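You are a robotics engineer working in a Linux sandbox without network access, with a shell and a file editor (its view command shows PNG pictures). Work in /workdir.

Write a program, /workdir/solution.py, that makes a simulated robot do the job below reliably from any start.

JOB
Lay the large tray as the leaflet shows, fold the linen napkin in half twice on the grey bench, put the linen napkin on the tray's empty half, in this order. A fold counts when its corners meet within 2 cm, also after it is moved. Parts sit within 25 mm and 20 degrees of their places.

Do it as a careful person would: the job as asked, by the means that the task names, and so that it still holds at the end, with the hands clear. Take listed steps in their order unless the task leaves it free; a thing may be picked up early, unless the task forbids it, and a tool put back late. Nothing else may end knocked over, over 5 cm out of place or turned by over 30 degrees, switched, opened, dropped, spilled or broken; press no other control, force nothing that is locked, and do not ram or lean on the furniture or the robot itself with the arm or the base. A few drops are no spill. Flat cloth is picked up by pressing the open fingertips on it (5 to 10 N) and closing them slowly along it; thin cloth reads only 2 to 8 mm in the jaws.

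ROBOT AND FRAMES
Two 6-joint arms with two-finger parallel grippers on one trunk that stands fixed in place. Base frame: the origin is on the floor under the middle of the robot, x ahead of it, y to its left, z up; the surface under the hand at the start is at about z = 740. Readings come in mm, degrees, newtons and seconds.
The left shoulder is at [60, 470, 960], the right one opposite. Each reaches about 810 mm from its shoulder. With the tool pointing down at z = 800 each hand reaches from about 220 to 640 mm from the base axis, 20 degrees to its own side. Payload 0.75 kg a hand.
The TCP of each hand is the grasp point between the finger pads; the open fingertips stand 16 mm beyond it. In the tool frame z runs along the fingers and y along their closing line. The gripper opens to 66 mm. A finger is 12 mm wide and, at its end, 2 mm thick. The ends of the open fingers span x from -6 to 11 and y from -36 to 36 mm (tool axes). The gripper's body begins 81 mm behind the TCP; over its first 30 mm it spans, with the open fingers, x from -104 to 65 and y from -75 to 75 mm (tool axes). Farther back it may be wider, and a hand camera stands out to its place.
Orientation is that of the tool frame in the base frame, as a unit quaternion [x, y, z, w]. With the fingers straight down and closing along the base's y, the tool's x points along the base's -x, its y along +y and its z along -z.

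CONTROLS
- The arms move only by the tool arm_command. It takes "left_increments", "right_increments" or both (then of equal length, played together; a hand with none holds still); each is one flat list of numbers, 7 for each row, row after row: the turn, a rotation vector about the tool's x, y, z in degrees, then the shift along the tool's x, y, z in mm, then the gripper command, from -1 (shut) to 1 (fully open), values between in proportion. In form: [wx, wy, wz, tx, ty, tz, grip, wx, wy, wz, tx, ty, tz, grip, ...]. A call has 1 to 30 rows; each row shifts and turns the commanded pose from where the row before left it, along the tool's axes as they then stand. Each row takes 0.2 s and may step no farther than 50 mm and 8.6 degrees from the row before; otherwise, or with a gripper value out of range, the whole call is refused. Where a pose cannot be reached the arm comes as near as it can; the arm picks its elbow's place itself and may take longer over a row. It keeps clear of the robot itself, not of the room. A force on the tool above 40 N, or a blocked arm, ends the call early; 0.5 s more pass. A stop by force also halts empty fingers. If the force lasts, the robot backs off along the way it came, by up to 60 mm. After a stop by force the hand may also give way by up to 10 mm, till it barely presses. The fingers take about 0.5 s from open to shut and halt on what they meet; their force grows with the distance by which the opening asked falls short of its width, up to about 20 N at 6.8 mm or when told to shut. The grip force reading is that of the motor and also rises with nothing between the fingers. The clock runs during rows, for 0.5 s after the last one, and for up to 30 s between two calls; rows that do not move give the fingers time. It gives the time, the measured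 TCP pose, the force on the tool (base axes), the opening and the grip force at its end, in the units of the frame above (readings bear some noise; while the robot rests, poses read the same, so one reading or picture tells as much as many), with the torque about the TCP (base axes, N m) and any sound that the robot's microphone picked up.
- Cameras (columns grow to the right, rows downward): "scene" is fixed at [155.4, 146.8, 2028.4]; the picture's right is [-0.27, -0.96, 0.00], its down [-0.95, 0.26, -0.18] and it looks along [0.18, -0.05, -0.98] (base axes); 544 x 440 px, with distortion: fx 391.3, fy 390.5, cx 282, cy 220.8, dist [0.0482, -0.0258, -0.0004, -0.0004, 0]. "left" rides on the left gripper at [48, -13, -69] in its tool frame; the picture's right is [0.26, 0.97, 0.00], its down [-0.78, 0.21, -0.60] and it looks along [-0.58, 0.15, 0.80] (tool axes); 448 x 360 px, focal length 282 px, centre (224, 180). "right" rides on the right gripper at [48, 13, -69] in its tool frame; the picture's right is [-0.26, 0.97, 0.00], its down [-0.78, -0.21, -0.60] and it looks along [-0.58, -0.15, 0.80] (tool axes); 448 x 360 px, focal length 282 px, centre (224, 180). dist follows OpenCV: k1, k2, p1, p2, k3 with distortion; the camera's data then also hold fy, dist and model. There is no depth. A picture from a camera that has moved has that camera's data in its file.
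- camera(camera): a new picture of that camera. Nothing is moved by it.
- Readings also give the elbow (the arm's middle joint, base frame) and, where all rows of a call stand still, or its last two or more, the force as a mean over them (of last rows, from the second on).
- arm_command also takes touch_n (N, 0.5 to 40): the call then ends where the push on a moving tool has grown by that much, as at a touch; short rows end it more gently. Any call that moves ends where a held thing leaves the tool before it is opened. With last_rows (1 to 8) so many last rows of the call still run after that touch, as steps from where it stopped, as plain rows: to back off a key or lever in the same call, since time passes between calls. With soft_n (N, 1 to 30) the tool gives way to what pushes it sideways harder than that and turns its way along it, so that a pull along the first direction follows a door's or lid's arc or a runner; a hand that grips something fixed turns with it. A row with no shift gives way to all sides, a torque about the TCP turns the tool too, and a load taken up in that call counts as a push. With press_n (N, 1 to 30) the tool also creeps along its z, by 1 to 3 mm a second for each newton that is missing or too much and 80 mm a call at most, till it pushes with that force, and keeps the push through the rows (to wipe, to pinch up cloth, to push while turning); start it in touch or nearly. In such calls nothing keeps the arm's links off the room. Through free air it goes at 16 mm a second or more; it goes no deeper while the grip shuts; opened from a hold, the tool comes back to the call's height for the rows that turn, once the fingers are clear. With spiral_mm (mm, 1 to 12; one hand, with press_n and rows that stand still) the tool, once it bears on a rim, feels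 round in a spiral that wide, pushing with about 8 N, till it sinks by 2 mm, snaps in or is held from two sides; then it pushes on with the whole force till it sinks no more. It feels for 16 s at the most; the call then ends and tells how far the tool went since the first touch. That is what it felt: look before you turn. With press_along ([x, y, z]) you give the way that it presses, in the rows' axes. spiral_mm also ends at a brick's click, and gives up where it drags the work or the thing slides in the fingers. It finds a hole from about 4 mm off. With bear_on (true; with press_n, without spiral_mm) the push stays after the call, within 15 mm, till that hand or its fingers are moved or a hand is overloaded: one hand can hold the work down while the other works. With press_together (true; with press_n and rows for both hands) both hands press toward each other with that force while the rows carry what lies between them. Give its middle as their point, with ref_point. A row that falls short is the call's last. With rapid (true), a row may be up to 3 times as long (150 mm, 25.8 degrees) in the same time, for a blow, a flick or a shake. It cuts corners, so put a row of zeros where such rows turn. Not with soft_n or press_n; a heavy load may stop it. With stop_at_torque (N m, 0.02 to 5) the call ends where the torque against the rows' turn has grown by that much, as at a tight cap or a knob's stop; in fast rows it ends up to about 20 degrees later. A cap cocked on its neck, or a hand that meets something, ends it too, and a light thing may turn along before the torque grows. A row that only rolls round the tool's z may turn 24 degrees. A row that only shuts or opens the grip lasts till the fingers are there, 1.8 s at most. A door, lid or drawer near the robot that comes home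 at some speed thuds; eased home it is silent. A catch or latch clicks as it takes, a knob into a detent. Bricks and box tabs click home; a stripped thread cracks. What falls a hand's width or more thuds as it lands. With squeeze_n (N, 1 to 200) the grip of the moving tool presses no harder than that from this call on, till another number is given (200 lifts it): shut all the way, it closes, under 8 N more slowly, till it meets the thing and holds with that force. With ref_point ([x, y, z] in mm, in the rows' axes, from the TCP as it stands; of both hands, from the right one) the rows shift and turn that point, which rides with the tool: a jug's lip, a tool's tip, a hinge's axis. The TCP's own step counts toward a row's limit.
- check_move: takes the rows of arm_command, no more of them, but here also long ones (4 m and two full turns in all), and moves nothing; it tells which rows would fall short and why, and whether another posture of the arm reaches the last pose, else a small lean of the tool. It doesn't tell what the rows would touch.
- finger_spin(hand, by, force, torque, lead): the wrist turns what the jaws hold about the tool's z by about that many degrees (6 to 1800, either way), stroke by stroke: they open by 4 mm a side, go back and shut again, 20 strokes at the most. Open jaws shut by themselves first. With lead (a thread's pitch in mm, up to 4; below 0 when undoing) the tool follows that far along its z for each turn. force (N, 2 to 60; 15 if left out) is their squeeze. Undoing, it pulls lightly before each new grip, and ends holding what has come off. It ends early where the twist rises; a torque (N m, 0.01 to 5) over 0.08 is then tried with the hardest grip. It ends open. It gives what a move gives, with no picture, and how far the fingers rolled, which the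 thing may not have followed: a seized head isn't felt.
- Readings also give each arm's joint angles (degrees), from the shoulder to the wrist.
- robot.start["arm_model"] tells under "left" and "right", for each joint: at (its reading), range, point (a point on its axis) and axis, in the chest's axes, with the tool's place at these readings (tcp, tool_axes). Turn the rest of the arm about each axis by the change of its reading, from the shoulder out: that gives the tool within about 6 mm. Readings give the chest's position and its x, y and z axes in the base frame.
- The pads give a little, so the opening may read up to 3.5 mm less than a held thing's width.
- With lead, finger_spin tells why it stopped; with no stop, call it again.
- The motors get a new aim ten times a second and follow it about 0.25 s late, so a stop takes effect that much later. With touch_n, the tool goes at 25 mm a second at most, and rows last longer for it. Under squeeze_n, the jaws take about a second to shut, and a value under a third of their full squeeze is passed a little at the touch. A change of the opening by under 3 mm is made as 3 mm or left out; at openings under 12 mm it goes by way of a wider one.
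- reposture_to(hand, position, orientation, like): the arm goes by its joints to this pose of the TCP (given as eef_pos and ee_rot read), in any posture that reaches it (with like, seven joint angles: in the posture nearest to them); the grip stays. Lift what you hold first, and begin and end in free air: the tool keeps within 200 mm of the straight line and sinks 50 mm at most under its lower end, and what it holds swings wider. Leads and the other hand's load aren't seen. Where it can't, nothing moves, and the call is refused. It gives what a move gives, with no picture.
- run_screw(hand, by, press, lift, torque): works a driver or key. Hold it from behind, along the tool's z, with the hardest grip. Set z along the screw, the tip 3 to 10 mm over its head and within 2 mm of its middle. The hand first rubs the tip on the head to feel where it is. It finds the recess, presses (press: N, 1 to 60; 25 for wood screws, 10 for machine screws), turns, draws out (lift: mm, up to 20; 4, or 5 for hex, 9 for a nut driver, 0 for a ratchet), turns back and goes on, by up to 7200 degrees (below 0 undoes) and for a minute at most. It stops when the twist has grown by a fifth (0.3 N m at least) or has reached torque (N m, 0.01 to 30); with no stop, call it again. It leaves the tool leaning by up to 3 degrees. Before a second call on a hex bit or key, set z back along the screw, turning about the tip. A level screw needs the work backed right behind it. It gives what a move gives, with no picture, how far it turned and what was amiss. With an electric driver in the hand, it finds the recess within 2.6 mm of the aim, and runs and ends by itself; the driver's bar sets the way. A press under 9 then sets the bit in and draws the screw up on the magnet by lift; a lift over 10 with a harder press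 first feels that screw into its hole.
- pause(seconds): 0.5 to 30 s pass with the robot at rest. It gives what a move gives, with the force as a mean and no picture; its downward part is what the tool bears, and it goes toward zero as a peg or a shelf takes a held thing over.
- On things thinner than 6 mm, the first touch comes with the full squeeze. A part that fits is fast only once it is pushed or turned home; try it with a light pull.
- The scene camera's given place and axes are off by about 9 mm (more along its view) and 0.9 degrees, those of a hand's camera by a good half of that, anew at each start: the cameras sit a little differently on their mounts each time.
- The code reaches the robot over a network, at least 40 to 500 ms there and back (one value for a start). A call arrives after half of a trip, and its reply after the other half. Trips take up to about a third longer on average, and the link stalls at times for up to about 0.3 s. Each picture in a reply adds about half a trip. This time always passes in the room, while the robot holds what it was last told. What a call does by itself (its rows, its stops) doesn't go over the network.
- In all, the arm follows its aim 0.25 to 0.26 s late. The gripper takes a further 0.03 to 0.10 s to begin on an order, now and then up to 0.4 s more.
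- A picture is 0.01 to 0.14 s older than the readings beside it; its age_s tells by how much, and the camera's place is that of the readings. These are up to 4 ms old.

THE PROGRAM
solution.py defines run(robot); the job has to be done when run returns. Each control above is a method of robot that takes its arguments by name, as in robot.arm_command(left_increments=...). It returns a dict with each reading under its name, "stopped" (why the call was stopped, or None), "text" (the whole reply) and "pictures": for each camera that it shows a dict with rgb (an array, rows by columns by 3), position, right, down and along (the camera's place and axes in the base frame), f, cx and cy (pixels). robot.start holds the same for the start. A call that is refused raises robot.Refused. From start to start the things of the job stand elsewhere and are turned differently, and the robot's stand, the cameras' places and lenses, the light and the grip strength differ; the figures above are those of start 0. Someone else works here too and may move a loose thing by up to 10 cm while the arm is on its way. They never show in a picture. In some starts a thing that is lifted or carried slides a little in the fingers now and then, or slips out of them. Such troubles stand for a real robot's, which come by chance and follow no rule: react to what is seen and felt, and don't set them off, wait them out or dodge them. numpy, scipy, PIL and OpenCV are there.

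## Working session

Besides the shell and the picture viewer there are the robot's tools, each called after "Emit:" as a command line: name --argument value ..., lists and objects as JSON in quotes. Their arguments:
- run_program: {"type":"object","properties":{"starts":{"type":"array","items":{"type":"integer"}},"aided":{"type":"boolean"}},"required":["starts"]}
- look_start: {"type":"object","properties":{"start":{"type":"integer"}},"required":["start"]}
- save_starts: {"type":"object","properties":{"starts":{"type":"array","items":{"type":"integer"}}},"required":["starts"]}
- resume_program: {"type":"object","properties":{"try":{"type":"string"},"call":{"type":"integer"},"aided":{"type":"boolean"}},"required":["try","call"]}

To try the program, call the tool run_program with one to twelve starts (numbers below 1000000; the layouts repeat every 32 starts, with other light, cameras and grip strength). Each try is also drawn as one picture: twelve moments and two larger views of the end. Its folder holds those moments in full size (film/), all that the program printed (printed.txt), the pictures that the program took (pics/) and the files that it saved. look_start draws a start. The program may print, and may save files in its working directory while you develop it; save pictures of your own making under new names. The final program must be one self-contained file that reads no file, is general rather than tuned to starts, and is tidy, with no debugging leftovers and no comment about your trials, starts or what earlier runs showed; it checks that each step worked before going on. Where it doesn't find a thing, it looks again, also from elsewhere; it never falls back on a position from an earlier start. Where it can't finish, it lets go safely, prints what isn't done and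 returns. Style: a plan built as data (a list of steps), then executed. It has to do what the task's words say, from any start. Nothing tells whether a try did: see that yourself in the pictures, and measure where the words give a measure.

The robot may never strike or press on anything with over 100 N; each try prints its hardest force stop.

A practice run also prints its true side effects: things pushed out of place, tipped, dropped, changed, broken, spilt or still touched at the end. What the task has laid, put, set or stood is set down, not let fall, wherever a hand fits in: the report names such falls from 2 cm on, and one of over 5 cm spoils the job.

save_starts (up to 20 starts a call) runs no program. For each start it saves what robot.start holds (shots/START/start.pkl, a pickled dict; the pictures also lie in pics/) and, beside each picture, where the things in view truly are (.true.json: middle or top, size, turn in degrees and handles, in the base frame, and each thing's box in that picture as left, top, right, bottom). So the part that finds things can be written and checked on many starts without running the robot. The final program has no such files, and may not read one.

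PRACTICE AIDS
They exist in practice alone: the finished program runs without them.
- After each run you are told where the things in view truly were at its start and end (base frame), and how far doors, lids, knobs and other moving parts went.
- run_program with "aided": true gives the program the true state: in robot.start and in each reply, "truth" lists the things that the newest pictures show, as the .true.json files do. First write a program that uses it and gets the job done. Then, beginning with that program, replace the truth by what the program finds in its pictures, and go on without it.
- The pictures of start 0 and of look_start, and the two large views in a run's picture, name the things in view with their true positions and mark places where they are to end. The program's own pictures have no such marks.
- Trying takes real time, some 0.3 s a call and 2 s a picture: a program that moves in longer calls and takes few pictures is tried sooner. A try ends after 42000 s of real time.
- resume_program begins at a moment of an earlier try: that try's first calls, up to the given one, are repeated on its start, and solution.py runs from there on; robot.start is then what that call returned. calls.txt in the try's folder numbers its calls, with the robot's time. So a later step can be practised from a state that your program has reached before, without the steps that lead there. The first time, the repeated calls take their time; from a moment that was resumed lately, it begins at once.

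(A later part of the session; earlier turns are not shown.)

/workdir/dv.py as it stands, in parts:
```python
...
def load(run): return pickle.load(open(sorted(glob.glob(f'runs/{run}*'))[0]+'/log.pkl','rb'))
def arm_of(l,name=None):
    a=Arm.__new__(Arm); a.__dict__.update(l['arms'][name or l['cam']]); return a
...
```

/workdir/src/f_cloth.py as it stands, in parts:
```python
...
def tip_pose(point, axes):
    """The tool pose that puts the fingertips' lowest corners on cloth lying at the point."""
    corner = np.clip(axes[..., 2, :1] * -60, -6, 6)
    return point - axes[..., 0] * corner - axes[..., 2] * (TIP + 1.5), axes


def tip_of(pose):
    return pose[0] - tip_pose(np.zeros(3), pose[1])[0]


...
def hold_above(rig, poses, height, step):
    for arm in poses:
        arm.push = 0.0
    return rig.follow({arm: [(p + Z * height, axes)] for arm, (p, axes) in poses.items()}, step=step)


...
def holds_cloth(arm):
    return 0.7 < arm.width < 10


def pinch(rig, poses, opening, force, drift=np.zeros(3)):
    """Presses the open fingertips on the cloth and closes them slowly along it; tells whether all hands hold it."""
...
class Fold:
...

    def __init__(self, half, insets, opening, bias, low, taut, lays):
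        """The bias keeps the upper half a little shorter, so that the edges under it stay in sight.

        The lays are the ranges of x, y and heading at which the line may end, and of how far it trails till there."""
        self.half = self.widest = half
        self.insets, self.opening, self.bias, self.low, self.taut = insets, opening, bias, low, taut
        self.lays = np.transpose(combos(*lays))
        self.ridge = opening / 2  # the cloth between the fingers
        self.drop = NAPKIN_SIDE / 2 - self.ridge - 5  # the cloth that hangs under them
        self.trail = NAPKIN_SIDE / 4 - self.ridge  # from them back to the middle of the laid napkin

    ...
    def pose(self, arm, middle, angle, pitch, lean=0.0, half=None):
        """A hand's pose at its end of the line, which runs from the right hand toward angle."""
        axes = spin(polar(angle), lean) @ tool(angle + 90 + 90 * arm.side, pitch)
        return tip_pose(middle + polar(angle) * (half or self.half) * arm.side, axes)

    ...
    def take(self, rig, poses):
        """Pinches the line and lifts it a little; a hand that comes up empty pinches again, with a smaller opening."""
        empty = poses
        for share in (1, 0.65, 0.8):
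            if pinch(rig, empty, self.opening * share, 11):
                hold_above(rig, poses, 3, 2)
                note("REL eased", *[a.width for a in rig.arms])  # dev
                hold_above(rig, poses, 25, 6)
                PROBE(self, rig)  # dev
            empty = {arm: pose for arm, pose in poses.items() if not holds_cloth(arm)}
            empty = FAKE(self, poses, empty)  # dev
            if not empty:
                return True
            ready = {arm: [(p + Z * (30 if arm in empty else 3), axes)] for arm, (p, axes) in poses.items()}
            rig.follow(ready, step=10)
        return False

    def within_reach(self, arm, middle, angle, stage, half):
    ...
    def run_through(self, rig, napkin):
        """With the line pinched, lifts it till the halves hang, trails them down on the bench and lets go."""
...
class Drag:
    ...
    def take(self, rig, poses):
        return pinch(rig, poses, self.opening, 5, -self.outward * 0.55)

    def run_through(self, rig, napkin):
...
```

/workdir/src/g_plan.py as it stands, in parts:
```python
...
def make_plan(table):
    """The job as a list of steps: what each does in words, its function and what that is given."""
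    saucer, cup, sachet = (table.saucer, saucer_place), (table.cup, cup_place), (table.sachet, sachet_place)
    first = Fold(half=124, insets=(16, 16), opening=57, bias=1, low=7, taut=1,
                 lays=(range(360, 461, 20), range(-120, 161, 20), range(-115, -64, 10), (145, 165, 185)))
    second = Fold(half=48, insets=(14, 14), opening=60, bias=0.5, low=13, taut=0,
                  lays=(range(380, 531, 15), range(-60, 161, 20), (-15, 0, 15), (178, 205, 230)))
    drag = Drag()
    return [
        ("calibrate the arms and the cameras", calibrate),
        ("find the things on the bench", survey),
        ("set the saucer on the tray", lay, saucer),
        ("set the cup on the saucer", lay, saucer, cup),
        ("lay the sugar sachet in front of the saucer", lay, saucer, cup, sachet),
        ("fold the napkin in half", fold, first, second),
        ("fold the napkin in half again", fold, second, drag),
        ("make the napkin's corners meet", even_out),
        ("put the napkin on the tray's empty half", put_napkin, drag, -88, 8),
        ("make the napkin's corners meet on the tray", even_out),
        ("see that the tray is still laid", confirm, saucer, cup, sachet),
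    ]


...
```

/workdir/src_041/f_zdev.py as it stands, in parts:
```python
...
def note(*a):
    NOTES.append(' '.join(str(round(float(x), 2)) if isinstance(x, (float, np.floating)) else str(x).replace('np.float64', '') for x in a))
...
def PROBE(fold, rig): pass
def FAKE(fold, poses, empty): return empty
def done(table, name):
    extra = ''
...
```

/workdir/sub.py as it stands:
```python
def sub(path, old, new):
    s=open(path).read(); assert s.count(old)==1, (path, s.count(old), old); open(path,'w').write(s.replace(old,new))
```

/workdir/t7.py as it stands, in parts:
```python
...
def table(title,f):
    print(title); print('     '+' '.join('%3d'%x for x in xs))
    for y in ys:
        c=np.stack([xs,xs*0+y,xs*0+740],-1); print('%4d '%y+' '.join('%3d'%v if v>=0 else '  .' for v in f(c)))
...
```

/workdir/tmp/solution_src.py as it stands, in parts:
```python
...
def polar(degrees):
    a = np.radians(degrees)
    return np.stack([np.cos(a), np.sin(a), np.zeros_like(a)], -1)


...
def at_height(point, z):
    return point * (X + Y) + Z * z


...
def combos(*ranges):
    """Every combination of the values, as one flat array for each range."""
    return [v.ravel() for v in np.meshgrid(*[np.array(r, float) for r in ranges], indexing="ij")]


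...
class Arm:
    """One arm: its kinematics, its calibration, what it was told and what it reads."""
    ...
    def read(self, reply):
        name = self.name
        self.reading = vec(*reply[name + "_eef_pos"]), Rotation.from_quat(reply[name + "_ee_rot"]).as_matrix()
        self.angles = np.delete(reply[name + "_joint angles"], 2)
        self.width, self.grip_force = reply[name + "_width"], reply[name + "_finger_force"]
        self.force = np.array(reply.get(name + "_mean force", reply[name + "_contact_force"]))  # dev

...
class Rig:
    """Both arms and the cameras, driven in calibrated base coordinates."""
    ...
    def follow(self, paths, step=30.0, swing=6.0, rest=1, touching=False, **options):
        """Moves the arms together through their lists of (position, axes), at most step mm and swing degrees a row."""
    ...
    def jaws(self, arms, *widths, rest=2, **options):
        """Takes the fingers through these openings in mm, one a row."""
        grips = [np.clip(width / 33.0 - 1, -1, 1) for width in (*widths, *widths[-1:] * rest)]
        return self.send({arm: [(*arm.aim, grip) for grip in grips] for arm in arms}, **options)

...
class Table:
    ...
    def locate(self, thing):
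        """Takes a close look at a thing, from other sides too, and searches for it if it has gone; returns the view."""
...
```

```bash
cd /workdir && python3 - <<'E'
from sub import sub
f='src/f_cloth.py'
sub(f,"def __init__(self, half, insets, opening, bias, low, taut, lays):","def __init__(self, half, insets, opening, bias, low, taut, thickness, lays):")
sub(f,"        self.lays = np.transpose(combos(*lays))\n","        self.thickness, self.lays = thickness, np.transpose(combos(*lays))\n")
sub(f,'''        """Pinches the line and lifts it a little; a hand that comes up empty pinches again, with a smaller opening."""
        empty = poses
        for share in (1, 0.65, 0.8):
            if pinch(rig, empty, self.opening * share, 11):
                hold_above(rig, poses, 3, 2)
                note("REL eased", *[a.width for a in rig.arms])  # dev
                hold_above(rig, poses, 25, 6)
                PROBE(self, rig)  # dev
            empty = {arm: pose for arm, pose in poses.items() if not holds_cloth(arm)}
            empty = FAKE(self, poses, empty)  # dev
            if not empty:
                return True
            ready = {arm: [(p + Z * (30 if arm in empty else 3), axes)] for arm, (p, axes) in poses.items()}
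            rig.follow(ready, step=10)
        return False
''','''        """Pinches the line and lifts it a little; a hand that comes up with too little pinches again, less widely."""
        again = poses
        for share, thickness in ((1, self.thickness), (0.65, 0), (0.8, 0)):
            if share < 1:
                hold_above(rig, poses, 4, 8)
                rig.jaws(again, self.opening * share)
            if RESUMED(self, share) or pinch(rig, again, self.opening * share, 11):
                hold_above(rig, poses, 3, 2)
                note("REL eased", *[a.width for a in rig.arms])  # dev
                hold_above(rig, poses, 25, 6)
                note("REL raised", *[a.width for a in rig.arms]); PROBE(self, rig)  # dev
            again = {arm: pose for arm, pose in poses.items() if not holds_cloth(arm) or arm.width < thickness}
            if not again:
                return True
        return False
''')
f='src/g_plan.py'
sub(f,"bias=1, low=7, taut=1,","bias=1, low=7, taut=1, thickness=0,")
sub(f,"half=48, insets=(14, 14), opening=60, bias=0.5, low=13, taut=0,","half=46, insets=(21, 12), opening=60, bias=0.5, low=13, taut=0, thickness=1.85,")
sub('src/f_zdev.py',"def FAKE(fold, poses, empty): return empty\n","def RESUMED(fold, share): return False\n")
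E
cat > mkres2.py <<'E'
# mkres2.py run:start ... -> expres.py: resume right after the fingers have shut in fold 2
from dv import *
import base64,re,zlib
def nums(s): return [float(x) for x in re.findall(r'-?\d+\.?\d*',s)]
S={}
for a in sys.argv[1:]:
    run,s=a.split(':'); r=f'runs/{run}_start{s}'
    L=pickle.load(open(r+'/log.pkl','rb')); N=open(r+'/notes.txt').read().split('\n'); C=pickle.load(open(r+'/calls.pkl','rb'))
    laid=[i for i,l in enumerate(L) if l['tag']=='laid'][1]; i=max(k for k in range(laid) if L[k]['tag']=='pinch')
    plan=nums([l for l in N if l.startswith('plan fold')][1])
    calls=[l.split() for l in open(r+'/calls.txt')]; cam=[c for c in calls if c[3]=='camera'][i]; prev=[c for c in calls if int(c[0])<int(cam[0]) and c[3]=='arm_command'][-1]
    k=min(range(len(C)),key=lambda k:abs(C[k]['reply']['time_s']-float(prev[1])))
    k0=max(j for j in range(k) if C[j]['arms']['left']['push']==0)
    tips={n:at_height(tip_of(arm_of(C[k0+1],n).pose),740) for n in ('left','right')}
    S[tuple(np.round(L[i]['arms']['right']['reading'][0]).tolist())]=dict(arms=L[i]['arms'],scene=L[i]['scene_error'],plan=plan,tips=tips)
    print(f'{run}_start{s}',prev[0],prev[1],tips)
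open('expres.py','w').write(f'''
import base64,zlib
STATE=pickle.loads(zlib.decompress(base64.b64decode({base64.b64encode(zlib.compress(pickle.dumps(S)))!r})))
def _init(self, robot):
    self.robot=robot; p=A(robot.start['right_eef_pos']); st=self.st=STATE[min(STATE,key=lambda k:np.linalg.norm(A(k)-p))]
    self.left,self.right=Arm.__new__(Arm),Arm.__new__(Arm); self.left.__dict__.update(st['arms']['left']); self.right.__dict__.update(st['arms']['right'])
    self.arms=self.left,self.right; self.scene_error=st['scene']; self.reply=robot.start
Rig.__init__=_init
def begin(table): note('VARIANT',{{}})
def RESUMED(fold, share): return share==1
def goon(table,f):
    rig=table.rig; p=rig.st['plan']; f.angle,f.end,f.end_angle,f.half=p[3],A(p[4:7]),p[7],p[-1]; f.ahead=polar(f.end_angle-90); f.top=f.end-f.ahead*p[-2]+Z*(f.drop+14)
    f.hands={{rig.left:A(p[8:11]),rig.right:A(p[11:14])}}; table.napkin.folds=1
    poses={{a:tip_pose(rig.st['tips'][a.name],f.pose(a,f.end,f.angle,f.hands[a][0])[1]) for a in rig.arms}}
    for a in rig.arms: a.push=0.
    f.take(rig,poses) and f.run_through(rig,table.napkin); table.locate(table.napkin)
_make_plan=make_plan
def make_plan(table):
    plan=_make_plan(table)
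    return [('fold the napkin in half again',goon,plan[6][2])]
''')
E
python3 mkres2.py 046:295 041:261 039:207 039:201 && ./mk.sh expres.py
```

```text
046_start295 73 167.0 {'left': array([407.8, -33.2, 740. ]), 'right': array([ 399.1, -115.8,  740. ])}
041_start261 208 436.6 {'left': array([384.2, 110.4, 740. ]), 'right': array([392.3,  22.2, 740. ])}
039_start207 72 168.8 {'left': array([385.9, 128.8, 740. ]), 'right': array([396.1,  42.2, 740. ])}
039_start201 70 190.5 {'left': array([429.1, 118.6, 740. ]), 'right': array([444. ,  35.6, 740. ])}
```

```bash
cd /workdir && cat src/f_cloth.py && cat src/g_plan.py
```

```text
# Handling cloth

def tip_pose(point, axes):
    """The tool pose that puts the fingertips' lowest corners on cloth lying at the point."""
    corner = np.clip(axes[..., 2, :1] * -60, -6, 6)
    return point - axes[..., 0] * corner - axes[..., 2] * (TIP + 1.5), axes


def tip_of(pose):
    return pose[0] - tip_pose(np.zeros(3), pose[1])[0]


def leaning(direction, degrees):
    """The turn that moves a hand's body toward the direction."""
    return spin(np.cross(Z, direction), degrees)


def press(rig, poses, force):
    """Presses the fingertips on at the poses, tilted just as these say."""
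    for push in (1.0, force):
        for arm in poses:
            arm.push = push
        rig.follow({arm: [pose] for arm, pose in poses.items()}, step=3, touching=True)
    for _ in range(3):
        tilts = {arm: np.degrees(axes[2, 1] - arm.pose[1][2, 1]) for arm, (_, axes) in poses.items()}
        note("tilts", np.array(list(tilts.values())).round(2).tolist())  # dev
        if max(map(abs, tilts.values())) < 0.25:
            break
        rows = {}
        for arm, tilt in tilts.items():
            position, axes = arm.aim
            back = -tilt - 0.1 * np.sign(tilt) if abs(tilt) > 0.15 else 0
            turned = leaning(unit(at_height(axes[:, 1], 0)), back) @ axes
            rows[arm] = [(position + (axes - turned)[:, 2] * TIP, turned, arm.grip)] * 2
        rig.send(rows)


def close_slowly(rig, poses, opening, drift):
    """Shuts the pressed fingers; the hands drift by this vector for each millimetre that they close."""
    widths, rows = (opening, *np.arange(opening - 4, 12, -4), 0, 0, 0), {}
    for arm, (position, axes) in poses.items():
        pressed, first, *aims = arm.aims_along([(position + drift * (opening - width), axes) for width in widths])
        rows[arm] = [(pressed[0] + aim[0] - first[0], pressed[1] @ first[1].T @ aim[1], width / 33 - 1)
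                     for aim, width in zip(aims, widths[1:])]
    return rig.send(rows)


def hold_above(rig, poses, height, step):
    for arm in poses:
        arm.push = 0.0
    return rig.follow({arm: [(p + Z * height, axes)] for arm, (p, axes) in poses.items()}, step=step)


def descend(rig, poses, opening):
    for arm in poses:
        arm.grip = opening / 33 - 1
    for height, step in ((30, 20), (12, 8), (5, 5)):
        hold_above(rig, poses, height, step)
    note("above", *[(tip_of(arm.pose) - tip_of(pose)) for arm, pose in poses.items()])  # dev


def holds_cloth(arm):
    return 0.7 < arm.width < 10


def pinch(rig, poses, opening, force, drift=np.zeros(3)):
    """Presses the open fingertips on the cloth and closes them slowly along it; tells whether all hands hold it."""
    descend(rig, poses, opening)
    for _ in range(3):
        press(rig, poses, force)
        before = {arm: arm.pose for arm in poses}  # dev
        if not close_slowly(rig, poses, opening, drift):
            break
        closed = opening - min(arm.width for arm in poses)
        poses, opening = {arm: (p + drift * closed, axes) for arm, (p, axes) in poses.items()}, opening - closed
        for arm in poses:
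            arm.grip = opening / 33 - 1
    note_pinch(rig, poses, before); snap(rig, "pinch", *[arm.name for arm in poses]); cloth(rig, "pinch")  # dev
    for arm in poses:
        arm.push = 0.0
    return all(map(holds_cloth, poses))


def release(rig, poses):
    """Puts pinched cloth back where it was taken up, and lets go of it."""
    if any(arm.grip < -0.9 for arm in poses):
        hold_above(rig, poses, 5, 12)
        rig.jaws(poses, 16)
        hold_above(rig, poses, 50, 10)


def hover(table, poses):
    """Takes the hands to where their cameras look down on their poses on the napkin."""
    rig, napkin = table.rig, table.napkin
    table.park(*[arm for arm in rig.arms if arm not in poses])
    for arm in sorted(poses, key=lambda arm: gap(arm.pose[0], napkin.centre)):
        position, axes = poses[arm]
        backward = unit(at_height(axes[:, 0], 0))
        shifts = np.linspace(1, 0, 8)[:, None] * np.clip(100 - (position - napkin.centre) @ backward, 0, 70)
        spots, arm.grip = position + Z * 130 + backward * shifts, 1.0
        rig.travel({arm: (spots[np.minimum(arm.slack(spots, axes), 2).argmax()], axes)}, table.blocks(), rest=3)


def take_aim(table, poses, sure):
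    """The poses on the napkin, corrected by what each hand sees from above them; None if the napkin has moved."""
    hover(table, poses)
    corrected = {}
    for arm, (position, axes) in poses.items():
        TAG[0] = "hover napkin"  # dev
        tip = tip_of((position, axes))
        seen = table.napkin.as_seen(table.rig.look(arm), tip)
        if seen is None and not sure:
            return None
        corrected[arm] = position if seen is None else position + seen - tip, axes
    return corrected


class Fold:
    """A fold that both hands make: they pinch up its line near both ends, let the halves hang and lay them down."""

    CREEP = {"left": 1.5 * X, "right": 0.5 * X}  # how far pressed fingertips slide ahead

    def __init__(self, half, insets, opening, bias, low, taut, thickness, lays):
        """The bias keeps the upper half a little shorter, so that the edges under it stay in sight.

        The lays are the ranges of x, y and heading at which the line may end, and of how far it trails till there."""
        self.half = self.widest = half
        self.insets, self.opening, self.bias, self.low, self.taut = insets, opening, bias, low, taut
        self.thickness, self.lays = thickness, np.transpose(combos(*lays))
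        self.ridge = opening / 2  # the cloth between the fingers
        self.drop = NAPKIN_SIDE / 2 - self.ridge - 5  # the cloth that hangs under them
        self.trail = NAPKIN_SIDE / 4 - self.ridge  # from them back to the middle of the laid napkin

    @property
    def pitches(self):
        """The pitches toward each other at which the hands do not meet."""
        pitches = np.arange(-8.0, 49, 4)
        return pitches[hull(*tip_pose(np.zeros(3), tool(0, pitches)))[..., 0].max(-1) < self.half - 6]

    def pose(self, arm, middle, angle, pitch, lean=0.0, half=None):
        """A hand's pose at its end of the line, which runs from the right hand toward angle."""
        axes = spin(polar(angle), lean) @ tool(angle + 90 + 90 * arm.side, pitch)
        return tip_pose(middle + polar(angle) * (half or self.half) * arm.side, axes)

    def eases(self, arm, middles, angles, leans, blocks):
        """The ease of each line (first axis) with each pitch (second) and lean (third)."""
        pose = self.pose(arm, middles[:, None, None], angles[:, None, None], self.pitches[:, None], leans)
        return ease(arm, *pose, blocks, self.opening / 2)

    def prospect(self, table, middles, creases):
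        """How easily both hands would pinch napkins with these middles whose creases lie toward these headings."""
        eases = [self.eases(arm, middles, creases + 180, vec(0), table.blocks()) for arm in table.rig.arms]
        return np.minimum(*(each.max((1, 2)) for each in eases))

    def plan(self, table, following):
        """Sets the line, where to lay the fold down with an eye on the following step, and each hand's tilts."""
        rig, corners, blocks = table.rig, table.napkin.corners, table.blocks()
        self.angle = heading(corners[0] - corners[1] + corners[3] - corners[2]) + 90
        left, right = (table.napkin.waist - corners[:2].mean(0)) @ polar(self.angle) + vec(-1, 1) * self.insets
        self.half = np.clip((left - right) / 2, 28, self.widest)
        self.middle = at_height(corners[:2].mean(0), BENCH_Z) + polar(self.angle) * (left - self.half)
        ends, aheads, runs = at_height(self.lays[:, :3], BENCH_Z), polar(self.lays[:, 2]), self.lays[:, 3:]
        area = np.stack([ends + aheads * forward + np.cross(Z, aheads) * side * (self.half + 16)
                         for forward in np.linspace(15 - runs, self.ridge + 10, 5)
                         for side in np.linspace(-1, 1, 7)], 1)
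        inside = np.minimum(area[..., 0] - table.front, PLATFORM.beside(area) - 50)
        free = np.min([inside, *[block.beside(area) for block in blocks]], axis=(0, 2)) > 8
        if not free.any():
            raise Trouble("there is no room to lay the napkin down")
        ends, aheads, runs = ends[free], aheads[free], runs[free]
        angles, tops = wrap(heading(aheads), 180) + 90, ends - aheads * runs + Z * (self.drop + 14)
        leans = np.arange(-30.0, 31, 10)
        signed = leans * np.sign(aheads[:, :1])
        worst = np.minimum(following.prospect(table, ends - aheads * self.trail, heading(aheads)), ENOUGH)
        score, choices, index = runs[:, 0] / 12, {}, np.arange(len(ends))
        for arm in rig.arms:
            high, *lows = (self.eases(arm, middles, angles, signed[:, None], blocks) * 1.8
                           for middles in (tops, ends + Z * 5, ends + aheads * (self.ridge + 10) + Z * 5))
            first = self.eases(arm, self.middle[None], vec(self.angle), vec(0), blocks)
            each = np.minimum(np.minimum(first, high.max(-1, keepdims=True)), np.minimum(np.minimum(*lows), ENOUGH))
            liking = np.minimum(leans, 21) / 10 - np.abs(self.pitches[:, None] - 14) / 30
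            pitch, lean = np.unravel_index((each + liking).reshape(len(ends), -1).argmax(1), liking.shape)
            start = (np.minimum(high[index, pitch], ENOUGH) + leans / 10).argmax(1)
            choices[arm] = np.c_[self.pitches[pitch], signed[index, start], signed[index, lean]]
            worst, score = np.minimum(worst, each[index, pitch, lean]), score + liking[pitch, lean] + leans[start] / 15
        best = np.argmax(worst + 3 * np.minimum(worst, 4) + score)
        note("plan fold", self.middle, self.angle, "to", ends[best], angles[best], *[choices[arm][best] for arm in rig.arms], "ease", worst[best], "run", runs[best, 0], "half", self.half)  # dev
        if worst[best] < -3:
            raise Trouble("the hands cannot fold the napkin from where it lies")
        self.top, self.end, self.end_angle, self.ahead = tops[best], ends[best], angles[best], aheads[best]
        self.hands = {arm: choices[arm][best] for arm in rig.arms}
        middle = self.middle - spin(Z, self.angle - self.end_angle) @ self.ahead * self.bias
        return {arm: self.pose(arm, middle - self.CREEP[arm.name], self.angle, self.hands[arm][0]) for arm in rig.arms}

    def take(self, rig, poses):
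        """Pinches the line and lifts it a little; a hand that comes up with too little pinches again, less widely."""
        again = poses
        for share, thickness in ((1, self.thickness), (0.65, 0), (0.8, 0)):
            if share < 1:
                hold_above(rig, poses, 4, 8)
                rig.jaws(again, self.opening * share)
            if RESUMED(self, share) or pinch(rig, again, self.opening * share, 11):
                hold_above(rig, poses, 3, 2)
                note("REL eased", *[a.width for a in rig.arms])  # dev
                hold_above(rig, poses, 25, 6)
                note("REL raised", *[a.width for a in rig.arms]); PROBE(self, rig)  # dev
            again = {arm: pose for arm, pose in poses.items() if not holds_cloth(arm) or arm.width < thickness}
            if not again:
                return True
        return False

    def within_reach(self, arm, middle, angle, stage, half):
        """A hand's pose at a stage from 0 (pinch) over 1 (top) to 2 (end), leaning as planned or as it can."""
        (pitch, high, low), changes = self.hands[arm], np.arange(-20.0, 21, 4)
        lean = np.interp(stage, (0, 1, 2), (0, high, low))
        positions, axes = self.pose(arm, middle, angle, pitch, lean + changes, half)
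        best = np.argmax(np.minimum(arm.slack(positions, axes), 3) - np.abs(changes) / 10)
        if changes[best]: note("lean changed", arm.name, stage, changes[best], arm.slack(positions, axes)[[5, best]])  # dev
        return positions[best], axes[best]

    def run_through(self, rig, napkin):
        """With the line pinched, lifts it till the halves hang, trails them down on the bench and lets go."""
        tips = [tip_of(arm.pose) for arm in rig.arms]
        middle, half = at_height(np.mean(tips, axis=0), BENCH_Z), gap(*tips) / 2 + self.taut
        angle, up = self.angle + wrap(heading(tips[0] - tips[1]) - self.angle), at_height(middle, self.top[2])
        top, end, ahead, last = self.top, self.end, self.ahead, self.end_angle

        def go(keys, half=half, **options):
            paths = {arm: [self.within_reach(arm, *key, half) for key in keys] for arm in rig.arms}
            return rig.follow(paths, **options)
        lift = [(up + (top - up) * t, angle + (last - angle) * t, t) for t in np.linspace(0, 1, 7)]
        if go(lift, step=18, swing=5, rest=2) and all(map(holds_cloth, rig.arms)):
            go(lift[-1:], step=18, swing=5, rest=2)
        note("REL up", *[a.width for a in rig.arms], rig.reply["stopped"])  # dev
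        if not all(map(holds_cloth, rig.arms)):
            return False
        snap(rig, "hang", "left", "right")  # dev
        glide = gap(top, end) - self.drop + 30
        down = [(top + ahead * min(glide - 5, 90) - Z * 32, last, 1.2), (top + ahead * glide - Z * 35, last, 1.3),
                (top + ahead * (glide + 37) - Z * 66, last, 1.6), (end - ahead * 8 + Z * (self.low + 5), last, 2),
                (end + Z * self.low, last, 2)]
        if go(down, step=14):
            go(down[-2:], step=14)
        note("REL laid", *[a.width for a in rig.arms], rig.reply["stopped"]); snap(rig, "laid", "right"); cloth(rig, "laid")  # dev
        rig.jaws(rig.arms, 14)
        go([(end + ahead * (self.ridge + 10) + Z * z, last, 2) for z in (self.low, 40)], step=10, rest=0)
        go([(end + ahead * (self.ridge + 10) + Z * 100, last, 2)], max(half, 100), step=20, rest=0)
        napkin.folds += 1
        napkin.centre, napkin.yaw = end - ahead * self.trail, heading(ahead) + 90 * (2 - napkin.folds)
        return True


class Drag:
    """One hand draws the folded napkin along by its closed corner, so that the layers stay together.

    One fingertip pins all layers down while the other one ploughs the crease up against it."""

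    opening, depth, aside = 44, 34, 22

    @staticmethod
    def poses(points, yaws, sides, pitches, leans):
        return tip_pose(points, leaning(polar(yaws), leans) @ tool(yaws + sides, pitches))

    @staticmethod
    def hand(table):
        return min(table.rig.arms, key=lambda arm: gap(arm.shoulder, table.tray.centre))

    def prospect(self, table, middles, creases):
        """How easily napkins with these middles and headings would be taken, even if letting go turns them a little."""
        grips, yaws = middles + spin(Z, creases) @ vec(62, self.aside - 54, 0), creases + 10
        sides, pitches = combos((-90, 90), range(-8, 41, 8))
        poses = self.poses(grips[:, None], yaws[:, None], sides, pitches, 3)
        return ease(self.hand(table), *poses, table.blocks(), 30).max(1) + 4

    @staticmethod
    def track(napkin, grip, goal, arrival):
        """Points for the fingertips that leave the napkin's middle at the goal, and how far it has turned at each."""
        lead, first = gap(grip, napkin.centre), heading(grip - napkin.centre)
        t = np.linspace(0, 1, 49)[:, None]
        shares = (1 - t) ** 3, 3 * t * (1 - t) ** 2, 3 * t * t * (1 - t), t ** 3
        goal = goal + polar(arrival + 95) * 7
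        end, span = goal + polar(arrival) * lead, gap(goal, napkin.centre)
        for _ in range(3):
            marks = grip, grip + polar(first) * span * 0.15, end - polar(arrival) * span * 0.6, end
            points = sum(mark * share for mark, share in zip(marks, shares))
            middles = [napkin.centre]
            for point in points[1:]:
                middles.append(point + polar(heading(middles[-1] - point)) * lead)
            end = end + at_height(goal - middles[-1], 0)
        turns = np.unwrap(heading(points - middles), period=360) - first
        gone = np.r_[0, np.cumsum(gap(points[1:], points[:-1]))]
        points[:, 2] = np.minimum(grip[2] + gone * 0.8, goal[2] + np.minimum(6 + (gone[-1] - gone) * 0.6, 32))
        return points[::4], turns[::4]

    def plan(self, table, goal):
        """Chooses the track and the hand's tilts along it; to reach far, the hand twists against the crease."""
        arm, napkin, corners, blocks = self.hand(table), table.napkin, table.napkin.corners, table.blocks()
        crease = unit(corners[0] - corners[3])
        grip = corners[3] + crease * self.aside + np.cross(Z, crease) * self.depth
        grip[2] = table.level(napkin, napkin.centre) + 2
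        sides, first, last, lean, twist = combos((-90, 90), *[range(-32, 41, 8)] * 2, (10, 20, 30), (0, -14, -28))
        outward, options = polar(heading(crease) - 90 + twist), []
        for askew in (0, -20, 20):
            points, turns = self.track(napkin, grip, goal, table.tray.yaw - 50 + askew)
            t = np.linspace(0, 1, len(points))[:, None]
            pitches = first + (last - first) * t
            leans = 2.5 + (7.5 + twist) * np.minimum(5 * t, 1) + (lean - 10 - twist) * t
            yaws = heading(outward) + turns[:, None] - twist * t
            poses = self.poses(points[:, None] - crease * twist[:, None] / 3, yaws, sides, pitches, leans)
            start = poses[0][0] + outward * self.opening / 2, poses[1][0]
            smooth = np.abs(np.diff(arm.joints(*poses), axis=0)).max((0, 2)) < 90
            eases = np.where(smooth, np.minimum(ease(arm, *poses, blocks, 30).min(0), ease(arm, *start, blocks)), -99)
            liking = lean / 15 + twist / 7 - np.abs(pitches - 8).mean(0) / 30 - np.abs(last - first) / 25
            merits = np.minimum(eases, 6) + 2 * np.minimum(eases, 2) + liking - abs(askew) / 5
            best = merits.argmax()
            path = list(zip(poses[0][:, best], poses[1][:, best]))
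            options.append((merits[best], eases[best], outward[best], path, yaws[-1, best]))
            note("option", askew, eases[best], sides[best], first[best], last[best], lean[best], twist[best], yaws[-1, best])  # dev
        _, easiest, self.outward, self.path, self.yaw = max(options, key=lambda option: option[0])
        note("option taken", easiest, self.yaw, heading(self.outward) - heading(crease) + 90)  # dev
        if easiest < -1:
            raise Trouble("no hand can draw the napkin onto the tray")
        self.arm, self.goal = arm, goal
        return {arm: (self.path[0][0] + self.outward * self.opening / 2, self.path[0][1])}

    def take(self, rig, poses):
        return pinch(rig, poses, self.opening, 5, -self.outward * 0.55)

    def run_through(self, rig, napkin):
        arm, (position, axes) = self.arm, self.path[-1]
        stopped = rig.follow({arm: self.path[1:]}, step=16)
        note("REL drawn", arm.width, stopped); snap(rig, "drawn", arm.name); cloth(rig, "drawn")  # dev
        held = holds_cloth(arm) and not stopped
        position, axes = (position, axes) if held else arm.pose
        rig.jaws([arm], 14)
        rig.follow({arm: [(position + polar(self.yaw) * 24 + Z * z, axes) for z in (2, 80)]}, step=10)
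        if held:
            napkin.centre, napkin.yaw = self.goal, self.yaw
        else:
            napkin.centre = position - polar(napkin.yaw - 55) * 50
        return held


def corner_hold(table, arms, point, across, pitch=16, offset=np.zeros(3)):
    """A hand and its pose with the fingertips astride the point along the heading across, or that offset from it."""
    askew, sides, pitches = combos(range(-45, 46, 15), (-90, 90), range(-24, 41, 4))
    positions, axes = tip_pose(point, tool(across + askew + sides, pitches))
    positions = positions + axes @ offset
    eases = np.array([np.minimum(ease(arm, positions, axes, table.blocks(), 40), ENOUGH) for arm in arms])
    merits = eases + 3 * np.minimum(eases, 3) - np.abs(pitches - pitch) / 8 - np.abs(askew) / 4
    hand, best = np.unravel_index(merits.argmax(), merits.shape)
    note("plan corner", arms[hand].name, across, askew[best], sides[best], pitches[best], eases[hand, best])  # dev
    if eases[hand, best] < 0:
        raise Trouble("no hand reaches the napkin's open corner")
    return arms[hand], (positions[best], axes[best])


def slide_together(table, arm, tips):
    """Presses one fingertip on each of two tips of cloth, a little way inward, and slides them toward each other."""
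    rig, opening = table.rig, min(gap(*tips) + 8, 60)
    _, pose = corner_hold(table, [arm], tips.mean(0) + polar(table.napkin.yaw - 45) * 6.5, heading(tips[1] - tips[0]))
    table.send(arm, (pose[0] + Z * 60, pose[1]), opening)
    descend(rig, {arm: pose}, opening)
    press(rig, {arm: pose}, 7)
    snap(rig, "slide", arm.name); before = {arm: arm.pose}  # dev
    rig.jaws([arm], *np.linspace(opening, 13.5, int(opening / 4) - 2)[1:])
    note_pinch(rig, {arm: pose}, before); snap(rig, "slid", arm.name)  # dev
    hold_above(rig, {arm: pose}, 40, 8)
    table.napkin.slides += 1


# The steps and the plan

def take_napkin(table, action, aim):
    """Pinches the napkin where the action's plan says, looking again and trying again where that is needed."""
    rig, napkin, doubted = table.rig, table.napkin, None
    for _ in range(6):
        poses = take_aim(table, action.plan(table, aim), doubted is not None and gap(doubted, napkin.centre) < 12)
        doubted = None if poses else napkin.centre
        if poses:
            if action.take(rig, poses) and action.run_through(rig, napkin):
                return table.locate(napkin)
            release(rig, poses)
        table.locate(napkin)
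    raise Trouble("the napkin cannot be picked up")


def fold(table, action, following):
    table.locate(table.napkin)
    take_napkin(table, action, following)


def even_out(table):
    """Looks closely whether the four corners meet, and slides them together for as long as they do not."""
    rig, napkin, spread = table.rig, table.napkin, np.inf
    for attempt, height in enumerate((130, 140, 150, 140)):
        corner, across = napkin.corners[1], napkin.yaw + 45
        arm = corner_hold(table, rig.arms, corner, across)[0]
        table.send(*corner_hold(table, [arm], corner, across, 0, vec(40, 0, -height)))
        TAG[0] = "tips"  # dev
        tips = napkin.tips(rig.look(arm))
        note("RESULT tips", None if tips is None else gap(*tips), "true", true_spread(rig))  # dev
        if tips is None:
            table.locate(napkin)
            continue
        spread = gap(*tips)
        if attempt == 3 or spread < min(15 + 3 * napkin.slides, 20):
            break
        slide_together(table, arm, tips)
    if spread > 22:
        print("The napkin's corners are not seen to meet.")


def put_napkin(table, action, right, back):
    table.locate(table.tray)
    table.locate(table.napkin)
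    goal = table.tray.spot(right, back)
    take_napkin(table, action, goal)
    note("RESULT carry", table.napkin.centre - goal, table.napkin.yaw)  # dev
    if gap(table.napkin.centre, goal) > 50:
        raise Trouble("the napkin lies off the middle of the tray's empty half")


def confirm(table, *parts):
    amiss = first_amiss(table, parts, 9)
    if amiss:
        raise Trouble(f"the {amiss[0].name} has left its place")


def saucer_place(table):
    return table.tray.spot(88, 39), 0


def cup_place(table):
    """The cup stands in the saucer's well with its handle toward the robot."""
    return table.saucer.centre + Z * 4, table.tray.yaw + 180


def sachet_place(table):
    """The sachet goes a little farther forward where the saucer would leave no room for a finger."""
    spot, backward = table.tray.spot(86, -79), polar(table.tray.yaw)
    return spot - backward * np.clip(117 - (table.saucer.centre - spot) @ backward, 0, 10), table.tray.yaw + 90


def make_plan(table):
    """The job as a list of steps: what each does in words, its function and what that is given."""
    saucer, cup, sachet = (table.saucer, saucer_place), (table.cup, cup_place), (table.sachet, sachet_place)
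    first = Fold(half=124, insets=(16, 16), opening=57, bias=1, low=7, taut=1, thickness=0,
                 lays=(range(360, 461, 20), range(-120, 161, 20), range(-115, -64, 10), (145, 165, 185)))
    second = Fold(half=46, insets=(21, 12), opening=60, bias=0.5, low=13, taut=0, thickness=1.85,
                  lays=(range(380, 531, 15), range(-60, 161, 20), (-15, 0, 15), (178, 205, 230)))
    drag = Drag()
    return [
        ("calibrate the arms and the cameras", calibrate),
        ("find the things on the bench", survey),
        ("set the saucer on the tray", lay, saucer),
        ("set the cup on the saucer", lay, saucer, cup),
        ("lay the sugar sachet in front of the saucer", lay, saucer, cup, sachet),
        ("fold the napkin in half", fold, first, second),
        ("fold the napkin in half again", fold, second, drag),
        ("make the napkin's corners meet", even_out),
        ("put the napkin on the tray's empty half", put_napkin, drag, -88, 8),
        ("make the napkin's corners meet on the tray", even_out),
        ("see that the tray is still laid", confirm, saucer, cup, sachet),
    ]


def let_go_safely(table):
    """Sets down whatever a hand still holds and takes both hands clear."""
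    rig = table.rig
    for arm in rig.arms:
        arm.push = 0.0
        position, axes = arm.pose
        if arm.grip < -0.9 and arm.width > 0.7:
            lower(rig, arm, (at_height(position, BENCH_Z + 25), axes), 8)
            rig.jaws([arm], arm.width + 12, squeeze_n=200)
        if position[2] < BENCH_Z + 120:
            rig.move(arm, at_height(arm.pose[0], BENCH_Z + 140), step=15)
    table.park(*rig.arms)


@dev  # dev
def run(robot):
    table = Table(Rig(robot))
    begin(table)  # dev
    plan = make_plan(table)
    for index, (name, step, *details) in enumerate(plan):
        try:
            step(table, *details)
            done(table, name)  # dev
        except Exception as reason:
            if not isinstance(reason, Trouble): note(traceback.format_exc())  # dev
            print(f"Could not {name}: {reason}.")
            print("Not done:", "; ".join(entry[0] for entry in plan[index:]) + ".")
            note("TROUBLE", name, reason)  # dev
            break
    let_go_safely(table)
    snap(table.rig, "final", "scene")  # dev
```

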